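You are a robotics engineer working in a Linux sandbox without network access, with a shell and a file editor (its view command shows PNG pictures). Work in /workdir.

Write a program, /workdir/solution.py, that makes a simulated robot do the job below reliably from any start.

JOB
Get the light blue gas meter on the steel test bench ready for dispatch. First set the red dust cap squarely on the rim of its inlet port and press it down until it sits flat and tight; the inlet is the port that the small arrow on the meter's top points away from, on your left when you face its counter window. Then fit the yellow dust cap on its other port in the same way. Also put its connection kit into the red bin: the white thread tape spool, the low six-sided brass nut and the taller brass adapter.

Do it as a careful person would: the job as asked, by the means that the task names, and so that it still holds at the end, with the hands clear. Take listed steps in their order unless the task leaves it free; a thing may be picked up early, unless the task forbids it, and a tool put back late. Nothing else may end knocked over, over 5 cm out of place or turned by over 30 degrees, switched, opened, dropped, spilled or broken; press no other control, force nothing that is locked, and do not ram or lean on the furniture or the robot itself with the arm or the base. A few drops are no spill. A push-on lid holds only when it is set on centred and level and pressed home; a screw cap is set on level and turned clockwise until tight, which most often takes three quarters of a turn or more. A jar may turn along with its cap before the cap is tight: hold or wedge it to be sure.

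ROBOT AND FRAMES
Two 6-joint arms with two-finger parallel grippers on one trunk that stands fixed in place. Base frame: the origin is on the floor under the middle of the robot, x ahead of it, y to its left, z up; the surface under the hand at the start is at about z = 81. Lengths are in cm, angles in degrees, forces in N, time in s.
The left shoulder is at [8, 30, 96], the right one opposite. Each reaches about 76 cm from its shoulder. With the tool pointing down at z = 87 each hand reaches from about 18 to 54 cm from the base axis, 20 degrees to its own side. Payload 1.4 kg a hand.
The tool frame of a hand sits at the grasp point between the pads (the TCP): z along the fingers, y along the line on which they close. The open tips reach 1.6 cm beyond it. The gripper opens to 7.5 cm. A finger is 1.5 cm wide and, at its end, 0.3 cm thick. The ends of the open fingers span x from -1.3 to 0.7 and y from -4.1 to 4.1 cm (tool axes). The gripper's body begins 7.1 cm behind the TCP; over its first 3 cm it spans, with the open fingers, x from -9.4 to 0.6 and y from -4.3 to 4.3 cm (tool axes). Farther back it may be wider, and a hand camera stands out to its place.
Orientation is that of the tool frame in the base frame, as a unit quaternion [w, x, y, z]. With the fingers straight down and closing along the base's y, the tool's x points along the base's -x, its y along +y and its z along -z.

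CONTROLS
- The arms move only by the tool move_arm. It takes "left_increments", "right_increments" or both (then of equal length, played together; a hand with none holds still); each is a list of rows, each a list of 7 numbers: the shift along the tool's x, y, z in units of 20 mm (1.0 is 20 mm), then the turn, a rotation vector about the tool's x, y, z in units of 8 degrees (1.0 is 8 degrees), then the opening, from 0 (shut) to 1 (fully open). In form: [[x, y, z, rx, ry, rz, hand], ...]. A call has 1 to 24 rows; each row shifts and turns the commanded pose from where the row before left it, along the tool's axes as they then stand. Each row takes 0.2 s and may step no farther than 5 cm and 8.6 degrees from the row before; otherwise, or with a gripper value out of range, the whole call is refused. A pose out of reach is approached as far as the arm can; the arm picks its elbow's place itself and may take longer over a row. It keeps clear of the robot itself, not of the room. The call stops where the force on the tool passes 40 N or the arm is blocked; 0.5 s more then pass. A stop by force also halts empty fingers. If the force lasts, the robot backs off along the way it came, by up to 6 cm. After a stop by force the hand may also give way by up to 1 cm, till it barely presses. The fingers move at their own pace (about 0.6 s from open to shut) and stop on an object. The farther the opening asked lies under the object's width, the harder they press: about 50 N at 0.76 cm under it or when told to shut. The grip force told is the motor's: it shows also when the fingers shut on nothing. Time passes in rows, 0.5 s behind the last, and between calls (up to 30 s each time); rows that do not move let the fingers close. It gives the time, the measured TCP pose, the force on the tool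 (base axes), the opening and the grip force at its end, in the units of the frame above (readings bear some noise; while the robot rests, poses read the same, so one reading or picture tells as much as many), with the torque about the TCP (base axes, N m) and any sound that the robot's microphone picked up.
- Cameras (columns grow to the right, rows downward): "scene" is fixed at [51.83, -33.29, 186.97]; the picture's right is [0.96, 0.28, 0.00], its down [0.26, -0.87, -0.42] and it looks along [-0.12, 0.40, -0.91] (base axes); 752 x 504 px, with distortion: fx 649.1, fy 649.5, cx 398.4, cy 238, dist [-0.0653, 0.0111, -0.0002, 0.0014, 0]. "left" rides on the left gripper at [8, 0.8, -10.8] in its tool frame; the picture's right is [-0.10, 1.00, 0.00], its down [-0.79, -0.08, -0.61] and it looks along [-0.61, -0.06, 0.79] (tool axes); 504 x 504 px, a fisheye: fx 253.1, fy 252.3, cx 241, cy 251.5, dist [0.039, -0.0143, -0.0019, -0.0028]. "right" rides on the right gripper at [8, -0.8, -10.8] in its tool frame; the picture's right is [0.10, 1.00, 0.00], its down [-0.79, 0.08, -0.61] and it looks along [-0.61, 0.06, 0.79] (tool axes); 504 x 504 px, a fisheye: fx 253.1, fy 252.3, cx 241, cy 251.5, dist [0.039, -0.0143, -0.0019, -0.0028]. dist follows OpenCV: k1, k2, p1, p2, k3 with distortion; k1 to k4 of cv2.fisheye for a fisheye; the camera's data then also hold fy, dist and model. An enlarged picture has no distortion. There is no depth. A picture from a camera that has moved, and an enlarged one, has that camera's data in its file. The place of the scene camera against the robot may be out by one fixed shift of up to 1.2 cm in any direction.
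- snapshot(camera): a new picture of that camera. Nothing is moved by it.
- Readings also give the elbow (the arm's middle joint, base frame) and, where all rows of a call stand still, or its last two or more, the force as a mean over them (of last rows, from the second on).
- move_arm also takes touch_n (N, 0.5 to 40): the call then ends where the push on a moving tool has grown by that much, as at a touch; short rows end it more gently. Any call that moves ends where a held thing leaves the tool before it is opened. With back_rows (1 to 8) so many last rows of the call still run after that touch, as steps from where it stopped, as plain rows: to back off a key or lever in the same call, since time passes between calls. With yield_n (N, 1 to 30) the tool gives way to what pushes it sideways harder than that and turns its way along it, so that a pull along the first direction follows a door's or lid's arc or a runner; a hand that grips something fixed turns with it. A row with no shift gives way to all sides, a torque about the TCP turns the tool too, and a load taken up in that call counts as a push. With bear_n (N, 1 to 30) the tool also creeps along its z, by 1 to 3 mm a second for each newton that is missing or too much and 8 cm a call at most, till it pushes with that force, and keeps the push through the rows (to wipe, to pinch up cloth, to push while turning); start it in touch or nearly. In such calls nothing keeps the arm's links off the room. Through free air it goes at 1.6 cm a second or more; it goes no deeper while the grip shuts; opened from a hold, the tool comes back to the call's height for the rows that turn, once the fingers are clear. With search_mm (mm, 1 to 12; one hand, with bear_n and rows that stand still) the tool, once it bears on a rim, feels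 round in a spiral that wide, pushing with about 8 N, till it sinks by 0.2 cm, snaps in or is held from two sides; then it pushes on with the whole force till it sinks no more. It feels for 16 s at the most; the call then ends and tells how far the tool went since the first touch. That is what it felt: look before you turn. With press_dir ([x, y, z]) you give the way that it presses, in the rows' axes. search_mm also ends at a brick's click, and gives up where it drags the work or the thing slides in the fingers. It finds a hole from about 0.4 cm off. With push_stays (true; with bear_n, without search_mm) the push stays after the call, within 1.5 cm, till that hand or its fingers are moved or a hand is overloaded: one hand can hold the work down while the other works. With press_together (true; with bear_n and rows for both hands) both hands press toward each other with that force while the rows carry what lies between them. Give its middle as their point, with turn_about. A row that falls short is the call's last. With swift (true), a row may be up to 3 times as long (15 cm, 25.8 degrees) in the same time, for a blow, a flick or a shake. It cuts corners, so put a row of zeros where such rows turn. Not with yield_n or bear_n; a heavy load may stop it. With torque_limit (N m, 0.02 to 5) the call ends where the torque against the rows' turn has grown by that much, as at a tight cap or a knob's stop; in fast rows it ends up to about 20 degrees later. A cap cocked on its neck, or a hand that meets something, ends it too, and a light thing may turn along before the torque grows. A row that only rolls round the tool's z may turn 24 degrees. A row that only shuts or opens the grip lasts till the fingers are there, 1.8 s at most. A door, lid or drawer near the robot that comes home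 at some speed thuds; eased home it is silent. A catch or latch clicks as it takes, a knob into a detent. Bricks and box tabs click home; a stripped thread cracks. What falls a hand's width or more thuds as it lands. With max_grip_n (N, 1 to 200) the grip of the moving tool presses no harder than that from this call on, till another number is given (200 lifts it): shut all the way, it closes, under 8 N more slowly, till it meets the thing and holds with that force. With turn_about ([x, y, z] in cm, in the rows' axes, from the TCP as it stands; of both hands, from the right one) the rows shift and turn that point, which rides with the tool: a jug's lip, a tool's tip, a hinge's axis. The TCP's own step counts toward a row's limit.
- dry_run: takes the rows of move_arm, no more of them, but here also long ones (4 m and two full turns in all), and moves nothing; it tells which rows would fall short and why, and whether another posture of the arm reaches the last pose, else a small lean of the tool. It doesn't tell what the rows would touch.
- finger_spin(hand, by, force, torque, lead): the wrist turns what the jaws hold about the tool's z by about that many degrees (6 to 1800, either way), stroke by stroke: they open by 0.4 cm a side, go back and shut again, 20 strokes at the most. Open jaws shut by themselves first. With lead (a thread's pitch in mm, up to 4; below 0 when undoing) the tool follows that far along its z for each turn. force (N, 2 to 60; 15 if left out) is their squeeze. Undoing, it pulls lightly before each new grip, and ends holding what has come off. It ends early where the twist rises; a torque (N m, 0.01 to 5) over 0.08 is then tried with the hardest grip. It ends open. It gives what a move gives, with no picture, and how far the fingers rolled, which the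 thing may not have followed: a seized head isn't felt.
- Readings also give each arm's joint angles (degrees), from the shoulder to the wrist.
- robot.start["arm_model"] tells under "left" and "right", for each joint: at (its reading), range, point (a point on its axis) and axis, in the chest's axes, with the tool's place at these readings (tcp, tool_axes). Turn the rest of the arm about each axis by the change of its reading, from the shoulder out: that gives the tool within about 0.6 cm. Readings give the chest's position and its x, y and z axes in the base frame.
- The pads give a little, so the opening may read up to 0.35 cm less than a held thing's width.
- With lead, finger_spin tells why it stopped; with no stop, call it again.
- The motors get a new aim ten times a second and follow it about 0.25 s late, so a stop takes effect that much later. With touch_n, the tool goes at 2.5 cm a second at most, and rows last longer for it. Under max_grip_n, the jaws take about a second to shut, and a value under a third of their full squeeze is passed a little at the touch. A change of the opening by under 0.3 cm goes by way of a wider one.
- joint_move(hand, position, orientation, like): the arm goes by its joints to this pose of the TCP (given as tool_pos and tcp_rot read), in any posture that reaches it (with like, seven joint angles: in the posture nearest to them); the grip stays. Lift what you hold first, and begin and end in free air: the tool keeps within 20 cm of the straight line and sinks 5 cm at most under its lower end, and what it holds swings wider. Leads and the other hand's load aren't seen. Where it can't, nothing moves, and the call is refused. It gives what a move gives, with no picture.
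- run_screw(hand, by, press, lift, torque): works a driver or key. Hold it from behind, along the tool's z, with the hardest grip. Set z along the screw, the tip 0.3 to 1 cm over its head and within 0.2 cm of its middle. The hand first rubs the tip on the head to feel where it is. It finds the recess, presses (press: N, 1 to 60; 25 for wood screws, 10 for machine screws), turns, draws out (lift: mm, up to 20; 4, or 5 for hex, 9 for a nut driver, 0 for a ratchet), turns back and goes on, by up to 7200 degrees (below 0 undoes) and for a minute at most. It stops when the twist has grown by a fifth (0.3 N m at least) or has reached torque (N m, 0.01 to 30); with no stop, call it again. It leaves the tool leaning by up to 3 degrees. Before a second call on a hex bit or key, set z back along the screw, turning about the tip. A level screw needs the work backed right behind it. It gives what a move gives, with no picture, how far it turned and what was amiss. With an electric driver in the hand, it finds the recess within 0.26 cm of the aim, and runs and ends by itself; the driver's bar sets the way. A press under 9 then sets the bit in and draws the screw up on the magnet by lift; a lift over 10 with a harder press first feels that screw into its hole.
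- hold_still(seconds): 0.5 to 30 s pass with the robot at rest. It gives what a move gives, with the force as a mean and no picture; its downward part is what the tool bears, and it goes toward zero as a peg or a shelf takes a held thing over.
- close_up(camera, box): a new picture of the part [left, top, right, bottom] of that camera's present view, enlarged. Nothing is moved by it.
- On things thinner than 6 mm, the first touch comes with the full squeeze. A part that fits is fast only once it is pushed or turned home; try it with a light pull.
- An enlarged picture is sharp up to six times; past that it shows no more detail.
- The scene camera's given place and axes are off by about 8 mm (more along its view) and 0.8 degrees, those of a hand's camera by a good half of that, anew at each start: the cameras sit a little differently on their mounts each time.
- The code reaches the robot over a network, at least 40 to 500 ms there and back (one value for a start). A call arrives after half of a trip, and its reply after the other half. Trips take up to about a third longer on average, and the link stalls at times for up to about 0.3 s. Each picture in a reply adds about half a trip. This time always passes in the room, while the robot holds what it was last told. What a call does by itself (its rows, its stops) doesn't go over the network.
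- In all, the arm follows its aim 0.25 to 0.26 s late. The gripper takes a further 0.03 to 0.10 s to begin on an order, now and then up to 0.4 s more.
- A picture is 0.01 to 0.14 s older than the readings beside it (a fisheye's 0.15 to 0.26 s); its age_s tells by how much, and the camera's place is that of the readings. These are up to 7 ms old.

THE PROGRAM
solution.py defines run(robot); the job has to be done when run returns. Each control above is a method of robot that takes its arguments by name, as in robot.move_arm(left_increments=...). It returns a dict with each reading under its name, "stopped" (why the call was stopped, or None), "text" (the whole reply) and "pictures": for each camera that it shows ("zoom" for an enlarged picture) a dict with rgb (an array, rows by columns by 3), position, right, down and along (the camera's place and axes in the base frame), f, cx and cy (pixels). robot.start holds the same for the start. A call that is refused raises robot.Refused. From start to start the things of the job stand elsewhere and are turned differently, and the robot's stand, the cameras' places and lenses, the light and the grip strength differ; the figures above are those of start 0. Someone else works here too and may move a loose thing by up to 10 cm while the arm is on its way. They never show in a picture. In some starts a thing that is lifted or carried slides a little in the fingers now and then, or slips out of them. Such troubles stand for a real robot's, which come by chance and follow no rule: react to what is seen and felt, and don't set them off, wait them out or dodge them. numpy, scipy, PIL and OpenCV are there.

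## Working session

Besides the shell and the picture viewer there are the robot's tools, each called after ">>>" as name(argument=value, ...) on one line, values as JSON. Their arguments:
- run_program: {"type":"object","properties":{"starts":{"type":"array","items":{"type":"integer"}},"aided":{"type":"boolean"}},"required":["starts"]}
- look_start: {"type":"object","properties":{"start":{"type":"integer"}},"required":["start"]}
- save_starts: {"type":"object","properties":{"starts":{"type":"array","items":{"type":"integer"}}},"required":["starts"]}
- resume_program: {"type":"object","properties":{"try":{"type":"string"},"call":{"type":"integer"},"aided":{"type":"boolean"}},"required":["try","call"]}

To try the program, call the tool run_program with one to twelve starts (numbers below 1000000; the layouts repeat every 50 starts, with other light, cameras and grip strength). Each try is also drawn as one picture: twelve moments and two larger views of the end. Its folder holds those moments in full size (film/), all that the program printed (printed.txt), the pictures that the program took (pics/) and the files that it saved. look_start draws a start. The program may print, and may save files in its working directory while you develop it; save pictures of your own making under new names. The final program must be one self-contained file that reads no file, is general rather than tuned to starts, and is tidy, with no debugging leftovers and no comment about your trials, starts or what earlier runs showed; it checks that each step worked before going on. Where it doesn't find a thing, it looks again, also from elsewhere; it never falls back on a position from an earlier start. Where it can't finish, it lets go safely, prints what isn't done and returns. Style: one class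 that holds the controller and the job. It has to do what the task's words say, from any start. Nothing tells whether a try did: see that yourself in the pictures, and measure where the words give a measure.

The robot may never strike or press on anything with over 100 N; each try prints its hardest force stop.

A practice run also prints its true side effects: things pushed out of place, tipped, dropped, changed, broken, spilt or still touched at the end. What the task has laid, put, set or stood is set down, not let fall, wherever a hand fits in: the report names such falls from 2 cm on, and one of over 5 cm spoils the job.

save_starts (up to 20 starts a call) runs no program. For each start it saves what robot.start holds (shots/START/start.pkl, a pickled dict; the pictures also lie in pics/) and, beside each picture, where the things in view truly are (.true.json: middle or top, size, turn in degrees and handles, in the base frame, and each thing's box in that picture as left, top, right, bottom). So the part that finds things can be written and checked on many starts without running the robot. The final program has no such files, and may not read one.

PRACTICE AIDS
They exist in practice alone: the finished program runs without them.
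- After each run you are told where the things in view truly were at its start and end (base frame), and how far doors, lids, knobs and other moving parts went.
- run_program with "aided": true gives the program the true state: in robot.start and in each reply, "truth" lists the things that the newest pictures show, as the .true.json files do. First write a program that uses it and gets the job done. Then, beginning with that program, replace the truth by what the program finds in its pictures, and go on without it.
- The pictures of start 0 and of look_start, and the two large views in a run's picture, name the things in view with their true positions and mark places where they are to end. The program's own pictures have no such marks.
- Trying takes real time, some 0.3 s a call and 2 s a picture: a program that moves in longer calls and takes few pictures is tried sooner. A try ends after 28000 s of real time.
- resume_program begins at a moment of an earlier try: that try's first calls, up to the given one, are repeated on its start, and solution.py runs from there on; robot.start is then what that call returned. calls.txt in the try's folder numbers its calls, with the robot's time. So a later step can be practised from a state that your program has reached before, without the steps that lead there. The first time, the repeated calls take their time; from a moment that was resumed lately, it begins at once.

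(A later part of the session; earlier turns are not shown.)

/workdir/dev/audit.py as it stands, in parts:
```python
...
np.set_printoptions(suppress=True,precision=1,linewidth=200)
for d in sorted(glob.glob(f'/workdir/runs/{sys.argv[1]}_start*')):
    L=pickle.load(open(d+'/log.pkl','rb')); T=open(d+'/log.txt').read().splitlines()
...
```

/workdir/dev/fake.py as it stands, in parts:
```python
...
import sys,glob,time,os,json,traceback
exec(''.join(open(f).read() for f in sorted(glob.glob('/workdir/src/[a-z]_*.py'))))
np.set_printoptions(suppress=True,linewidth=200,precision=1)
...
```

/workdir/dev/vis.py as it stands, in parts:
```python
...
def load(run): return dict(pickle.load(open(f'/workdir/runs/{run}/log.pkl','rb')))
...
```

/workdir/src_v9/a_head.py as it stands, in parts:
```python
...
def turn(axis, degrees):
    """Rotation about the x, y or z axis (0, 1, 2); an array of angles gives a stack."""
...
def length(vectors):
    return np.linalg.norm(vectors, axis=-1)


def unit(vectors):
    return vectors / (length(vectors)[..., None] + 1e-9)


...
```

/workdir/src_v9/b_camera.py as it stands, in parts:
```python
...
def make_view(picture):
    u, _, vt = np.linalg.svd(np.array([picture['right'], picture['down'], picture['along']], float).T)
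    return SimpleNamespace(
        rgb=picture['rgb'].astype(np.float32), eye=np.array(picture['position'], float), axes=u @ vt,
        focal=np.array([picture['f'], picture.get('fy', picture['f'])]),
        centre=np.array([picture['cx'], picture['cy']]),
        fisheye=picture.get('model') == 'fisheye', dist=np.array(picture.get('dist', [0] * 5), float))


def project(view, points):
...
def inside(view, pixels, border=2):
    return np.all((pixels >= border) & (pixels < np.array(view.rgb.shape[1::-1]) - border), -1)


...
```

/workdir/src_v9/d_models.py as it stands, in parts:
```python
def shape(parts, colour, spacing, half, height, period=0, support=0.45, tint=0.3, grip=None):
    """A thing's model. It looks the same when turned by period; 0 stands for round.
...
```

```bash
cd /workdir && cat > dev/verify.py <<'F'
"""verify.py RUN start:x,y,yaw ... -> last hand picture of the capped meter, with the TRUE inlet marked."""
import sys,glob,json,numpy as np,cv2
sys.path.insert(0,'/workdir'); import solution as S
tiles=[]
for a in sys.argv[2:]:
    s,p=a.split(':'); x,y,yaw=map(float,p.split(',')); d=f'runs/{sys.argv[1]}_start{s}'
    top=np.array([x,y,105.57])+S.turn(2,yaw)@[0,1.6,0]; got=None
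    for f in sorted(glob.glob(d+'/pics/*_zoom.json')):
        j=json.load(open(f))
        if not 109<j['position'][2]<150: continue
        im=cv2.imread(f[:-4]+'png'); j['rgb']=im; v=S.make_view(j)
        px=S.project(v,np.array([top+S.turn(2,yaw)@[k,0,3] for k in(-6.5,6.5)]))
        if S.inside(v,px,10).all() and S.unit(top-v.eye)@v.axes[:,2]>0.75: got=(f,im,px,v)
    f,im,px,v=got; k=19*S.length(top-v.eye)/v.focal[0]; m=px.mean(0)
    t=cv2.warpAffine(im,np.array([[k,0,210-k*m[0]],[0,k,140-k*m[1]]]),(420,280),flags=cv2.INTER_CUBIC); q=(px[0]-m)*k+[210,140]
    cv2.putText(t,'inlet',(int(q[0])-25,max(int(q[1])-40,16)),0,.7,(0,255,0),2)
    cv2.putText(t,f'{s} {f[-13:-10]}',(4,272),0,.6,(0,255,255),2); tiles.append(t)
while len(tiles)%3: tiles.append(tiles[0]*0)
cv2.imwrite(f'pics/verify_{sys.argv[1]}.png',np.vstack([np.hstack(tiles[i:i+3]) for i in range(0,len(tiles),3)]))
F
PYTHONDONTWRITEBYTECODE=1 python dev/verify.py 043 32:63.9,-8.9,4 33:54.2,-5.1,98 34:62.5,-10,88 35:64.7,-6.9,95 36:57.8,3.4,87 37:57,1.6,-174 38:60.8,-3.5,-101 39:54.5,-7.1,157 40:58.7,-1.5,14 41:59.6,-10.8,2 42:62.5,-7.6,75 43:56,-8.5,161
```

```text
(no output)
```

View /workdir/pics/verify_043.png

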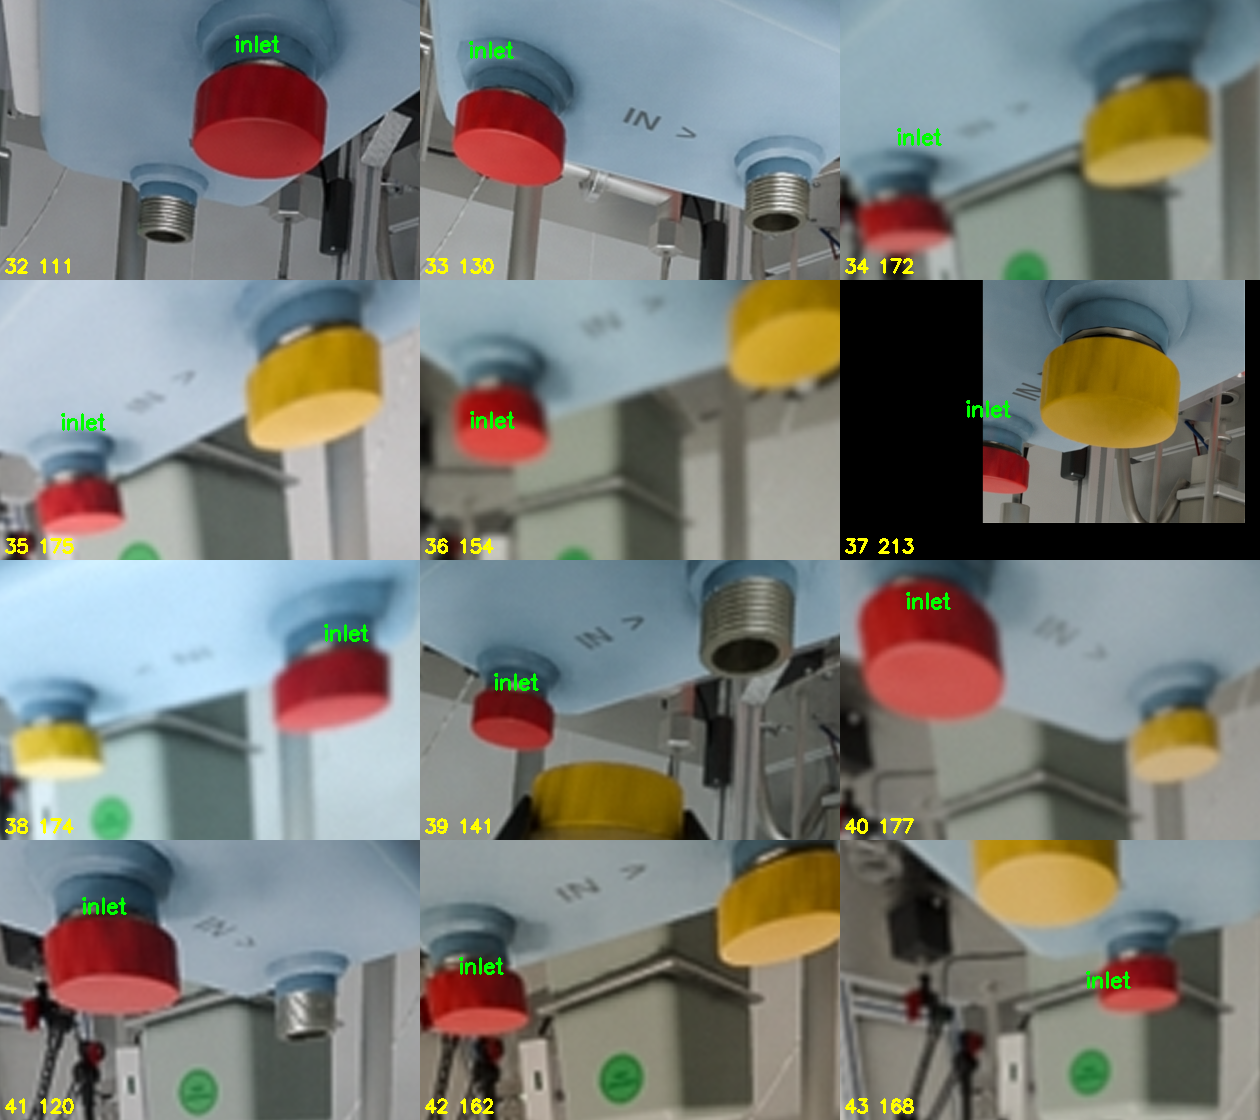

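```bash
cd /workdir; cat > dev/ends.py <<'F'
import sys,glob,numpy as np,cv2
tiles=[]
for d in sorted(glob.glob(f'runs/{sys.argv[1]}_start*')):
    im=cv2.imread(d+'/film.png')[600:1000,:640]
    last=cv2.imread(sorted(glob.glob(d+'/film/*.png'))[-1])
    h,w=last.shape[:2]; t=cv2.resize(last[h//2-125:h//2+125,w//2-125:w//2+125],(380,380),interpolation=cv2.INTER_CUBIC)
    cv2.putText(t,d.split('start')[1],(4,22),0,.8,(0,255,255),2); tiles.append(t)
while len(tiles)%4: tiles.append(tiles[0]*0)
cv2.imwrite(f'pics/ends_{sys.argv[1]}.png',np.vstack([np.hstack(tiles[i:i+4]) for i in range(0,len(tiles),4)]))
F
python dev/ends.py 043
```

```text
(no output)
```

View /workdir/pics/ends_043.png

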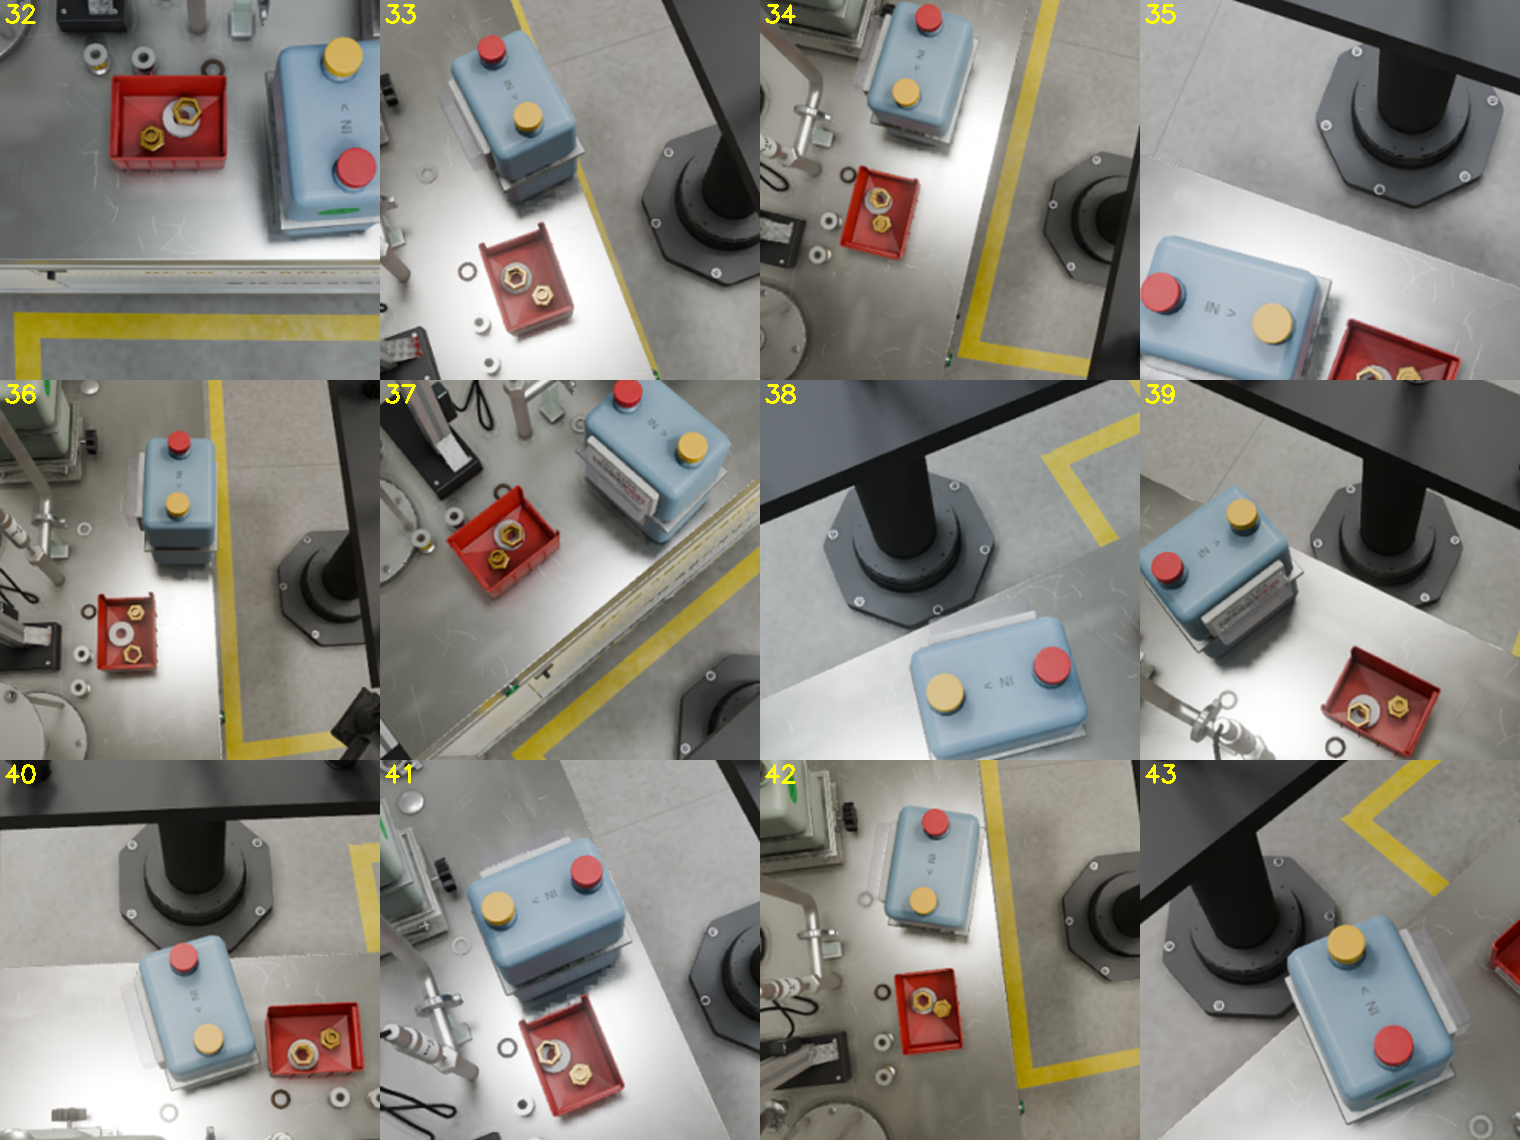

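View /workdir/runs/043_start35/film.png

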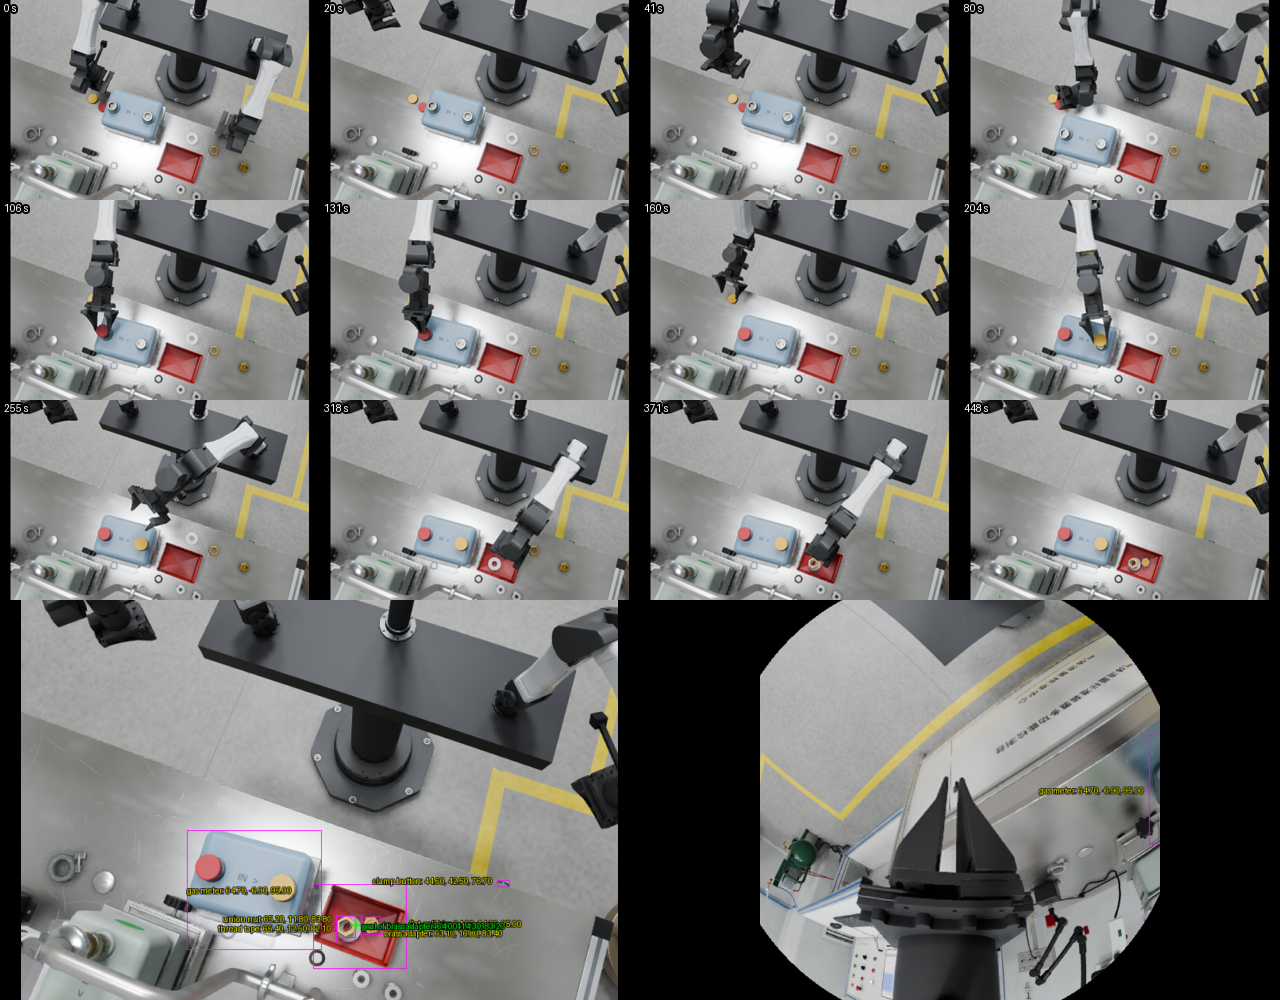

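>>> run_program(starts=[44,45,46,47,48,49])

```text
start 44: the program ran to its end; ended at 473 s after 258 calls; force stops 0; side effects: none; picture: runs/044_start44/film.png
truly, at the start (base frame, cm): gas meter middle [54.5, 0.2, 95.0], turned -78.0 degrees; thread tape middle [46.0, 28.7, 81.7], turned -27.0 degrees; flat-cell bin middle [59.0, 31.7, 85.0], turned 0.0 degrees; union nut middle [44.6, 41.4, 81.9], turned -161.0 degrees; brass adapter middle [63.1, 53.1, 83.0], turned -39.0 degrees; dust cap middle [46.0, -27.0, 81.8], turned -90.0 degrees; dust cap middle [48.0, -21.0, 81.8], turned -90.0 degrees; clamp button middle [39.6, 47.5, 76.7], slid to -0.0 (shut 0.0, open 0.4); worn gasket middle [68.5, 25.7, 81.1], turned -90.0 degrees; flow nozzle middle [69.0, 35.7, 83.1], turned -70.0 degrees; blanking cap middle [70.0, -37.0, 81.3], turned -90.0 degrees; jack knob middle [69.5, -18.0, 85.2], turned to 1079.3 degrees (shut 0.0, open 1080.0); left flap latch middle [41.4, 41.8, 58.4], slid to 0.0 (shut 0.0, open 2.0); flow nozzle middle [69.5, 42.7, 83.1], turned -90.0 degrees; pipe clamp middle [69.9, -46.2, 81.7], turned 110.0 degrees; gasket middle [70.0, 5.7, 81.1], turned -90.0 degrees
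truly, at the end (base frame, cm): gas meter middle [54.6, 0.3, 95.0], turned -79.0 degrees; thread tape middle [60.5, 30.3, 82.1], turned -23.0 degrees; flat-cell bin middle [59.0, 31.7, 85.0], turned 0.0 degrees; union nut middle [59.9, 30.0, 83.8], turned 180.0 degrees; brass adapter middle [58.0, 35.5, 83.4], turned -48.0 degrees; clamp button middle [39.6, 47.5, 76.7], slid to -0.0 (shut 0.0, open 0.4); left flap latch middle [41.4, 41.8, 58.4], slid to 0.0 (shut 0.0, open 2.0)
truly, parts that move: clamp button slides from 0 (shut) to 4 (open) mm: -0 at the start, -0 to -0 on the way, -0 at the end; jack knob turns from 0 (shut) to 1080 (open) degrees: 1079.3 at the start, 1079.3 to 1079.3 on the way, 1079.3 at the end; left flap latch slides from 0 (shut) to 20 (open) mm: 0 at the start, 0 to 0 on the way, 0 at the end; right flap latch slides from 0 (shut) to 20 (open) mm: 0 at the start, 0 to 0 on the way, 0 at the end; jack plate slides from 0 (shut) to 24 (open) mm: 24 at the start, 24 to 24 on the way, 24 at the end; pipe sealing head slides from 0 (shut) to 9 (open) mm: 3.3 at the start, 3.3 to 3.3 on the way, 3.3 at the end; pick-up head turns from 0 (shut) to 50 (open) degrees: 0 at the start, 0 to 0 on the way, 0 at the end; pick-up arm turns from 0 (shut) to 75 (open) degrees: 0 at the start, 0 to 0 on the way, 0 at the end
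The meter is capped and its kit is in the bin.

start 45: the program ran to its end; ended at 455 s after 233 calls; force stops 0; side effects: none; picture: runs/044_start45/film.png
truly, at the start (base frame, cm): gas meter middle [51.4, 2.3, 95.0], turned -162.0 degrees; thread tape middle [42.6, 29.1, 81.7], turned -90.0 degrees; flat-cell bin middle [54.5, 26.5, 85.0], turned -176.0 degrees; union nut middle [45.2, 39.3, 81.9], turned 71.0 degrees; brass adapter middle [45.7, 53.0, 83.0], turned -105.0 degrees; dust cap middle [46.0, -27.0, 81.8], turned -90.0 degrees; dust cap middle [48.0, -21.0, 81.8], turned -90.0 degrees; clamp button middle [39.6, 47.5, 76.7], slid to -0.0 (shut 0.0, open 0.4); flow nozzle middle [65.5, 29.0, 83.1], turned -70.0 degrees; flow nozzle middle [66.0, 36.0, 83.1], turned -90.0 degrees; worn gasket middle [65.0, 19.0, 81.1], turned -90.0 degrees; left flap latch middle [41.4, 41.8, 58.4], slid to 0.0 (shut 0.0, open 2.0); blanking cap middle [70.0, -37.0, 81.3], turned -90.0 degrees; jack knob middle [69.5, -18.0, 85.2], turned to 1079.3 degrees (shut 0.0, open 1080.0); pipe clamp middle [69.9, -46.2, 81.7], turned 110.0 degrees; gasket middle [66.5, -1.0, 81.1], turned -90.0 degrees
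truly, at the end (base frame, cm): gas meter middle [51.5, 2.4, 95.0], turned -162.0 degrees; thread tape middle [56.4, 28.2, 82.1], turned -85.0 degrees; flat-cell bin middle [54.5, 26.5, 85.0], turned -176.0 degrees; union nut middle [56.0, 28.7, 83.8], turned 121.0 degrees; brass adapter middle [52.3, 23.8, 83.4], turned -135.0 degrees; clamp button middle [39.6, 47.5, 76.7], slid to -0.0 (shut 0.0, open 0.4); left flap latch middle [41.4, 41.8, 58.4], slid to 0.0 (shut 0.0, open 2.0)
truly, parts that move: clamp button slides from 0 (shut) to 4 (open) mm: -0 at the start, -0 to -0 on the way, -0 at the end; left flap latch slides from 0 (shut) to 20 (open) mm: 0 at the start, 0 to 0 on the way, 0 at the end; jack knob turns from 0 (shut) to 1080 (open) degrees: 1079.3 at the start, 1079.3 to 1079.3 on the way, 1079.3 at the end; right flap latch slides from 0 (shut) to 20 (open) mm: 0 at the start, 0 to 0 on the way, 0 at the end; jack plate slides from 0 (shut) to 24 (open) mm: 24 at the start, 24 to 24 on the way, 24 at the end; pipe sealing head slides from 0 (shut) to 9 (open) mm: 3.3 at the start, 3.3 to 3.3 on the way, 3.3 at the end; pick-up head turns from 0 (shut) to 50 (open) degrees: 0 at the start, 0 to 0 on the way, 0 at the end; jack link turns from -10 (shut) to 1 (open) degrees: -0 at the start, -0 to -0 on the way, -0 at the end
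The meter is capped and its kit is in the bin.

start 46: the program ran to its end; ended at 407 s after 219 calls; force stops 0; side effects: none; picture: runs/044_start46/film.png
truly, at the start (base frame, cm): gas meter middle [62.5, -4.9, 95.0], turned 136.0 degrees; thread tape middle [55.3, 23.3, 81.7], turned 117.0 degrees; flat-cell bin middle [68.6, 20.5, 85.0], turned 178.0 degrees; union nut middle [66.0, 34.6, 81.9], turned 52.0 degrees; brass adapter middle [61.4, 41.7, 83.0], turned 89.0 degrees; clamp button middle [49.6, 37.5, 76.7], slid to -0.0 (shut 0.0, open 0.4); dust cap middle [56.0, -37.0, 81.8], turned -90.0 degrees; dust cap middle [58.0, -31.0, 81.8], turned -90.0 degrees; left flap latch middle [51.4, 31.8, 58.4], slid to 0.0 (shut 0.0, open 2.0); jack knob middle [79.5, -28.0, 85.2], turned to 1079.3 degrees (shut 0.0, open 1080.0); flow nozzle middle [79.0, 24.7, 83.1], turned -70.0 degrees; flow nozzle middle [79.5, 31.7, 83.1], turned -90.0 degrees; worn gasket middle [78.5, 14.7, 81.1], turned -90.0 degrees; blanking cap middle [80.0, -47.0, 81.3], turned -90.0 degrees
truly, at the end (base frame, cm): gas meter middle [62.6, -4.9, 95.0], turned 136.0 degrees; thread tape middle [69.4, 22.3, 82.1], turned 122.0 degrees; flat-cell bin middle [68.6, 20.5, 85.0], turned 178.0 degrees; union nut middle [70.0, 22.2, 83.8], turned 93.0 degrees; brass adapter middle [70.2, 17.5, 83.4], turned 44.0 degrees; clamp button middle [49.6, 37.5, 76.7], slid to -0.0 (shut 0.0, open 0.4)
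truly, parts that move: clamp button slides from 0 (shut) to 4 (open) mm: -0 at the start, -0 to -0 on the way, -0 at the end; left flap latch slides from 0 (shut) to 20 (open) mm: 0 at the start, 0 to 0 on the way, 0 at the end; jack knob turns from 0 (shut) to 1080 (open) degrees: 1079.3 at the start, 1079.3 to 1079.3 on the way, 1079.3 at the end; pipe sealing head slides from 0 (shut) to 9 (open) mm: 3.3 at the start, 3.3 to 3.3 on the way, 3.3 at the end; jack plate slides from 0 (shut) to 24 (open) mm: 24 at the start, 24 to 24 on the way, 24 at the end; jack link turns from -10 (shut) to 1 (open) degrees: -0 at the start, -0 to -0 on the way, -0 at the end; jack link turns from -10 (shut) to 1 (open) degrees: -0 at the start, -0 to -0 on the way, -0 at the end; jack link turns from -10 (shut) to 1 (open) degrees: -0 at the start, -0 to -0 on the way, -0 at the end
The meter is capped and its kit is in the bin.

start 47: the program ran to its end; ended at 662 s after 286 calls; force stops 0; side effects: none; picture: runs/044_start47/film.png
truly, at the start (base frame, cm): gas meter middle [62.7, -1.6, 95.0], turned -97.0 degrees; thread tape middle [53.4, 16.6, 81.7], turned -92.0 degrees; flat-cell bin middle [64.6, 20.0, 85.0], turned 0.0 degrees; union nut middle [56.4, 39.9, 81.9], turned 72.0 degrees; brass adapter middle [52.3, 51.5, 83.0], turned 21.0 degrees; dust cap middle [56.0, -32.0, 81.8], turned -90.0 degrees; clamp button middle [49.6, 42.5, 76.7], slid to -0.0 (shut 0.0, open 0.4); dust cap middle [58.0, -26.0, 81.8], turned -90.0 degrees; left flap latch middle [51.4, 36.8, 58.4], slid to 0.0 (shut 0.0, open 2.0); flow nozzle middle [75.1, 31.0, 83.1], turned -90.0 degrees; flow nozzle middle [74.6, 24.0, 83.1], turned -70.0 degrees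; worn gasket middle [74.1, 14.0, 81.1], turned -90.0 degrees; jack knob middle [79.5, -23.0, 85.2], turned to 1079.3 degrees (shut 0.0, open 1080.0); blanking cap middle [80.0, -42.0, 81.3], turned -90.0 degrees
truly, at the end (base frame, cm): gas meter middle [63.2, -1.6, 95.0], turned -98.0 degrees; thread tape middle [67.1, 18.6, 82.1], turned -98.0 degrees; flat-cell bin middle [64.6, 20.0, 85.0], turned 0.0 degrees; union nut middle [67.2, 18.0, 83.8], turned 55.0 degrees; brass adapter middle [63.5, 22.7, 83.4], turned 5.0 degrees; clamp button middle [49.6, 42.5, 76.7], slid to -0.0 (shut 0.0, open 0.4)
truly, parts that move: clamp button slides from 0 (shut) to 4 (open) mm: -0 at the start, -0 to -0 on the way, -0 at the end; left flap latch slides from 0 (shut) to 20 (open) mm: 0 at the start, 0 to 0 on the way, 0 at the end; jack knob turns from 0 (shut) to 1080 (open) degrees: 1079.3 at the start, 1079.3 to 1079.3 on the way, 1079.3 at the end; pipe sealing head slides from 0 (shut) to 9 (open) mm: 3.3 at the start, 3.3 to 3.3 on the way, 3.3 at the end; pick-up head turns from 0 (shut) to 50 (open) degrees: 0 at the start, 0 to 0 on the way, 0 at the end; clamp ram slides from -1 (shut) to 34 (open) mm: 0 at the start, 0 to 0 on the way, 0 at the end; jack plate slides from 0 (shut) to 24 (open) mm: 24 at the start, 24 to 24 on the way, 24 at the end; jack link turns from -10 (shut) to 1 (open) degrees: -0 at the start, -0 to -0 on the way, -0 at the end
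The meter is capped and its kit is in the bin.

start 48: the program ran to its end; ended at 468 s after 236 calls; force stops 0; side effects: none; picture: runs/044_start48/film.png
truly, at the start (base frame, cm): gas meter middle [56.2, -7.6, 95.0], turned 155.0 degrees; thread tape middle [49.7, 19.6, 81.7], turned 115.0 degrees; flat-cell bin middle [64.0, 23.4, 85.0], turned 0.0 degrees; union nut middle [50.1, 31.0, 81.9], turned 50.0 degrees; brass adapter middle [47.1, 52.3, 83.0], turned -98.0 degrees; dust cap middle [51.0, -32.0, 81.8], turned -90.0 degrees; dust cap middle [53.0, -26.0, 81.8], turned -90.0 degrees; clamp button middle [44.6, 42.5, 76.7], slid to -0.0 (shut 0.0, open 0.4); left flap latch middle [46.4, 36.8, 58.4], slid to 0.0 (shut 0.0, open 2.0); flow nozzle middle [74.0, 27.4, 83.1], turned -70.0 degrees; flow nozzle middle [74.5, 34.4, 83.1], turned -90.0 degrees; jack knob middle [74.5, -23.0, 85.2], turned to 1079.3 degrees (shut 0.0, open 1080.0); worn gasket middle [73.5, 17.4, 81.1], turned -90.0 degrees; blanking cap middle [75.0, -42.0, 81.3], turned -90.0 degrees; pipe clamp middle [74.9, -51.2, 81.7], turned 110.0 degrees
truly, at the end (base frame, cm): gas meter middle [56.2, -7.6, 95.0], turned 155.0 degrees; thread tape middle [65.2, 21.8, 82.1], turned 126.0 degrees; flat-cell bin middle [64.0, 23.4, 85.0], turned 0.0 degrees; union nut middle [65.0, 21.6, 83.8], turned 56.0 degrees; brass adapter middle [62.4, 26.5, 83.4], turned -127.0 degrees; clamp button middle [44.6, 42.5, 76.7], slid to -0.0 (shut 0.0, open 0.4)
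truly, parts that move: clamp button slides from 0 (shut) to 4 (open) mm: -0 at the start, -0 to -0 on the way, -0 at the end; left flap latch slides from 0 (shut) to 20 (open) mm: 0 at the start, 0 to 0 on the way, 0 at the end; jack knob turns from 0 (shut) to 1080 (open) degrees: 1079.3 at the start, 1079.3 to 1079.3 on the way, 1079.3 at the end; pipe sealing head slides from 0 (shut) to 9 (open) mm: 3.3 at the start, 3.3 to 3.3 on the way, 3.3 at the end; pick-up head turns from 0 (shut) to 50 (open) degrees: 0 at the start, 0 to 0 on the way, 0 at the end; jack plate slides from 0 (shut) to 24 (open) mm: 24 at the start, 24 to 24 on the way, 24 at the end; jack link turns from -10 (shut) to 1 (open) degrees: -0 at the start, -0 to -0 on the way, -0 at the end; jack link turns from -10 (shut) to 1 (open) degrees: -0 at the start, -0 to -0 on the way, -0 at the end
The meter is capped and its kit is in the bin.

start 49: the program ran to its end; ended at 492 s after 259 calls; force stops 0; side effects: none; picture: runs/044_start49/film.png
truly, at the start (base frame, cm): gas meter middle [58.2, -8.3, 95.0], turned -175.0 degrees; thread tape middle [56.5, 10.6, 81.7], turned -112.0 degrees; flat-cell bin middle [72.0, 20.0, 85.0], turned 0.0 degrees; union nut middle [61.8, 30.7, 81.9], turned 168.0 degrees; brass adapter middle [52.7, 38.2, 83.0], turned 122.0 degrees; dust cap middle [56.0, -32.0, 81.8], turned -90.0 degrees; clamp button middle [49.6, 42.5, 76.7], slid to -0.0 (shut 0.0, open 0.4); dust cap middle [58.0, -26.0, 81.8], turned -90.0 degrees; left flap latch middle [51.4, 36.8, 58.4], slid to 0.0 (shut 0.0, open 2.0); jack knob middle [79.5, -23.0, 85.2], turned to 1079.3 degrees (shut 0.0, open 1080.0); flow nozzle middle [82.0, 24.0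, 83.1], turned -70.0 degrees; flow nozzle middle [82.5, 31.0, 83.1], turned -90.0 degrees
truly, at the end (base frame, cm): gas meter middle [58.2, -8.3, 95.0], turned -175.0 degrees; thread tape middle [73.5, 18.6, 82.1], turned -96.0 degrees; flat-cell bin middle [71.9, 20.0, 85.0], turned -1.0 degrees; union nut middle [73.6, 18.7, 83.8], turned 169.0 degrees; brass adapter middle [71.1, 22.6, 83.4], turned 112.0 degrees; clamp button middle [49.6, 42.5, 76.7], slid to -0.0 (shut 0.0, open 0.4)
truly, parts that move: clamp button slides from 0 (shut) to 4 (open) mm: -0 at the start, -0 to -0 on the way, -0 at the end; left flap latch slides from 0 (shut) to 20 (open) mm: 0 at the start, 0 to 0 on the way, 0 at the end; jack knob turns from 0 (shut) to 1080 (open) degrees: 1079.3 at the start, 1079.3 to 1079.3 on the way, 1079.3 at the end; pipe sealing head slides from 0 (shut) to 9 (open) mm: 3.3 at the start, 3.3 to 3.3 on the way, 3.3 at the end; jack link turns from -10 (shut) to 1 (open) degrees: -0 at the start, -0 to -0 on the way, -0 at the end; jack link turns from -10 (shut) to 1 (open) degrees: -0 at the start, -0 to -0 on the way, -0 at the end; jack plate slides from 0 (shut) to 24 (open) mm: 24 at the start, 24 to 24 on the way, 24 at the end; jack link turns from -10 (shut) to 1 (open) degrees: -0 at the start, -0 to -0 on the way, -0 at the end
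The meter is capped and its kit is in the bin.
```

```bash
cd /workdir; sed -i 's/last\[h\/\/2-125:h\/\/2+125,w\/\/2-125:w\/\/2+125\],(380,380)/last[20:380,140:500],(380,380)/' dev/ends.py; python dev/ends.py 044; PYTHONDONTWRITEBYTECODE=1 python dev/verify.py 044 44:54.6,0.3,-79 45:51.5,2.4,-162 46:62.6,-4.9,136 47:63.2,-1.6,-98 48:56.2,-7.6,155 49:58.2,-8.3,-175; python - <<'F'
import cv2,numpy as np
a=cv2.imread('pics/ends_044.png'); b=cv2.imread('pics/verify_044.png')
b=np.pad(b,((0,0),(0,a.shape[1]-b.shape[1]),(0,0))); cv2.imwrite('pics/check_044.png',np.vstack([a,b]))
F
md5sum solution.py runs/044_start49/solution.py runs/043_start32/solution.py; grep -n "#" solution.py | grep -v "\-\-\-\-" | cut -c1-150; grep -n "print(" solution.py; grep -c "^class" solution.py
```

```text
4072d9d6596a609b79555ccdb68b32c6  solution.py
4072d9d6596a609b79555ccdb68b32c6  runs/044_start49/solution.py
4072d9d6596a609b79555ccdb68b32c6  runs/043_start32/solution.py
16:PLAN_CELL = 0.2  # cm per pixel of a plan view
23:METER_HEIGHT = 24.57  # from the bench to the feet of the ports
24:PORTS = {'inlet': -6.5, 'outlet': 6.5}  # along the meter's arrow
25:RIM = 3.43  # over a port's foot
26:SKIRT = 1.2  # how far a cap sinks over the rim
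28:BIN_WALLS = (  # x, y, half size and height, in the bin's own frame
31:DROPS = {0: 0, 0.7: -0.3, 1.4: -0.55, 2.8: -1.5}  # heights for letting go where the hand is cramped, and their merit
32:HIGHEST_RELEASE = 4.4  # over the bin's foot
33:LEANS = np.array([-4, 0, 4, 8])  # by which a thing may be off upright as it is set down
35:LEAST_EASE = -1.2  # where the hands have less room at a port, the meter is shifted
36:METER_MOVES = ((0, 0), (2, 0), (3.5, 0), (3.5, -12), (3.5, 12), (3.5, -22), (3.5, 22))  # pull and turn, from its home
37:LEAST_EVIDENCE = 0.2  # for the way in which the meter's arrow points
41:PARKED = np.array([23.0, 47, 99])  # these places are for the left hand; the right one's are mirrored
43:LOOKOUTS = (((33, 32, 105), 20, 0), ((34, 12, 120), 45, -20), ((34, 46, 105), 20, 10))  # place, tilt, heading
45:MOST_LOOKING_TILT = 75  # beyond it a hand's camera loses sight of the bench before it
48:Grip = namedtuple('Grip', 'width height period')  # height of the fingertips; period of the best headings
299:UPSET_SHAPES = {  # the other ways in which a thing may come to rest
543:STIFFNESS = np.array([80, 80, 80, 10, 10, 10])  # N m per radian
544:FRICTION = np.array([0.16, 0.6, 0.2, 0.14, 0.22, 0.2])  # by how much a command leads a joint that just moves
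545:MOST_LEAD = np.array([1.0, 2.0, 2.6, 2.5, 1.5, 1.5])  # beyond that, against something that the hand touches
547:PAD = np.array([-0.1, 0, 0.8])  # the middle of the pads' ends
548:TIP_CORNER = np.array([0.65, 0, 1.6])  # the corner of the fingertips that is lowest when the tool is tilted
694:        self.aim = {hand: self.joints(hand) for hand in SIDE}  # the joint angles last commanded
695:        self.slack = {hand: np.zeros(6) for hand in SIDE}  # the part of the command that friction has taken up
696:        self.sag = {hand: np.zeros(6) for hand in SIDE}  # by how much more the joints trail it in free air
699:        self.skew = {hand: np.eye(3) for hand in SIDE}  # the true tool axes in those that the motors tell
700:        self.doubt = {hand: 3.5 ** 2 * np.eye(3) for hand in SIDE}  # the covariance of the skew
701:        self.levelled = {hand: self.pose(hand)[1] for hand in SIDE}  # the tool axes at which it was last learnt
707:        self.upset = set()  # things that may not stand the right way up
708:        self.evidence = {}  # how sure it is which way round the meter and the bin stand
710:        self.home = None  # how the meter stood when it was first seen
711:        self.shifted_to = None  # where it stood after it was last shifted
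712:        self.stowed = {}  # where the things in the bin stand, in the bin's own frame
713:        self.bench = BENCH  # as the readings of the hand at work have it
1097:        if name == 'meter' and camera in SIDE and places:  # its sides make it seem nearer than it is
970:        print(f'the {hand} camera could not be checked against its fingers')
1595:            print(f'{what}: {trouble}')
1629:        print('Not done: ' + '; '.join(undone) if undone else 'The meter is capped and its kit is in the bin.')
1grep: warning: stray \ before -
grep: warning: stray \ before -
grep: warning: stray \ before -
```

View /workdir/pics/check_044.png

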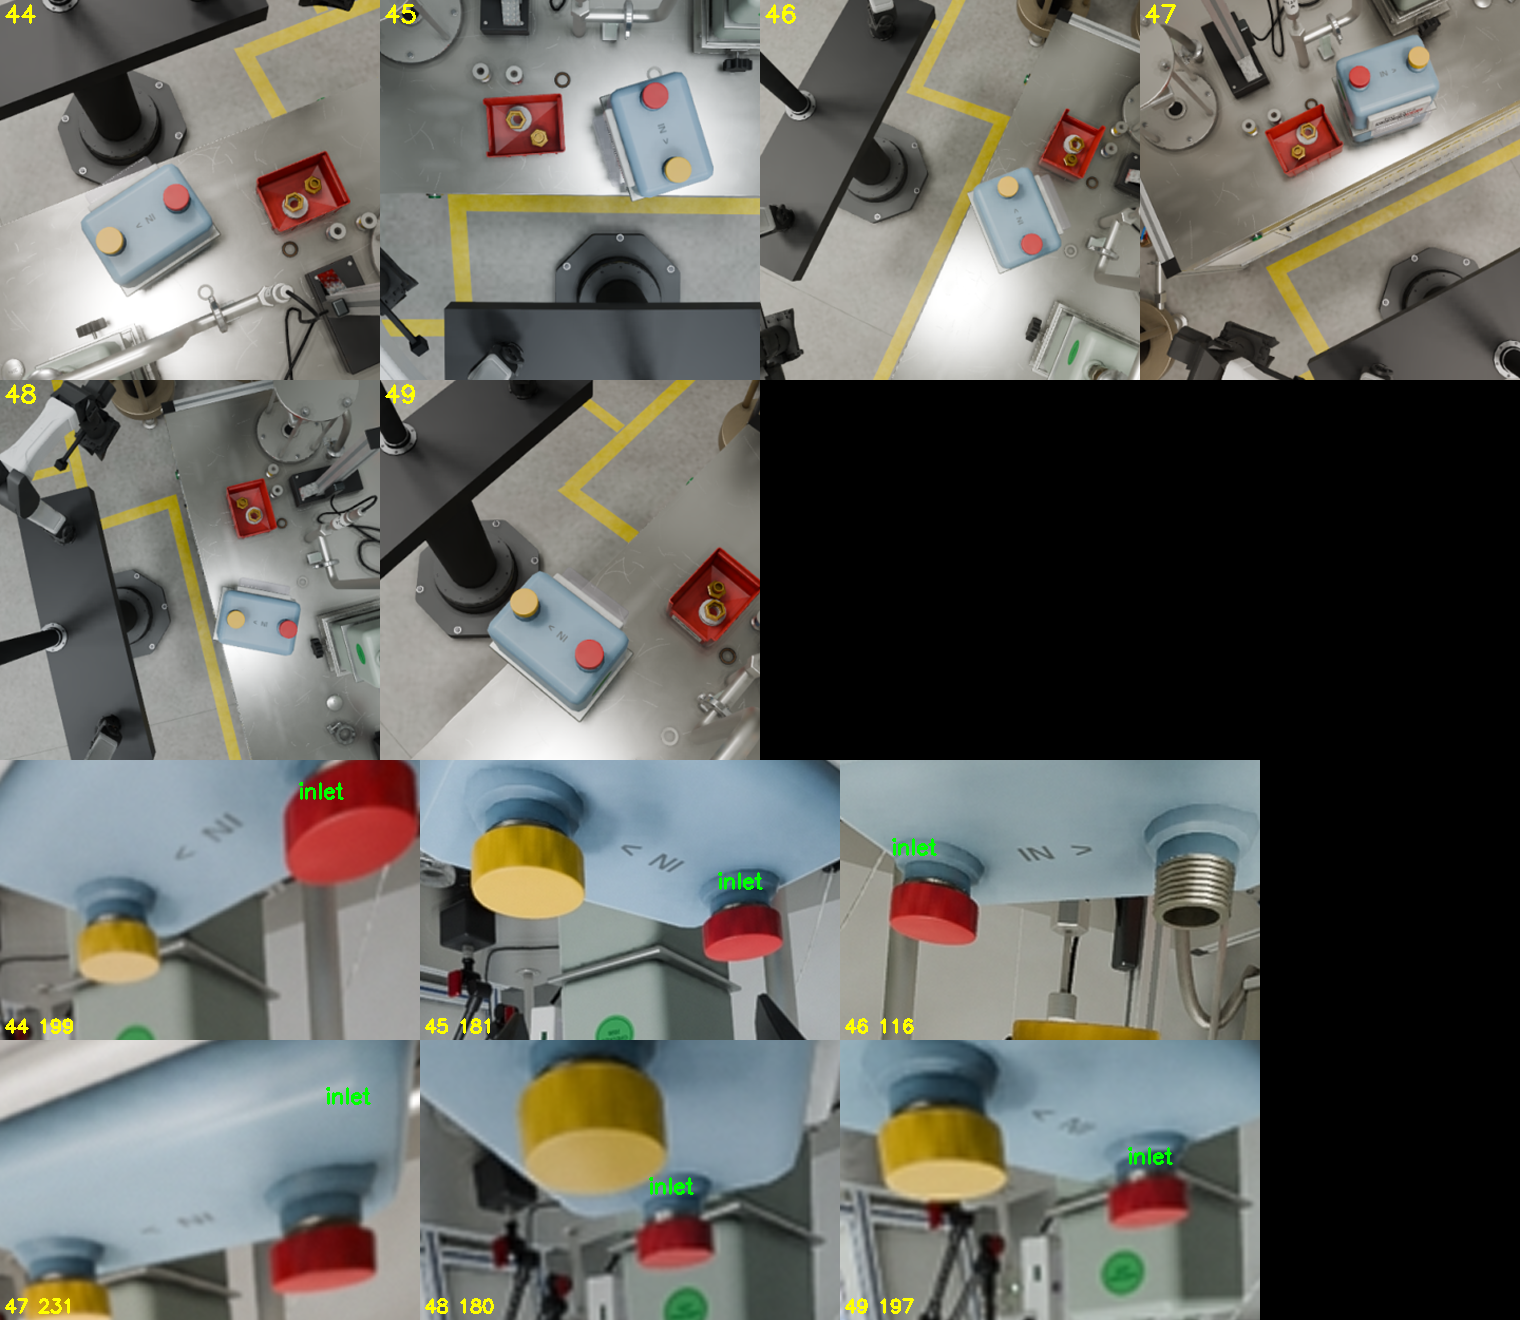

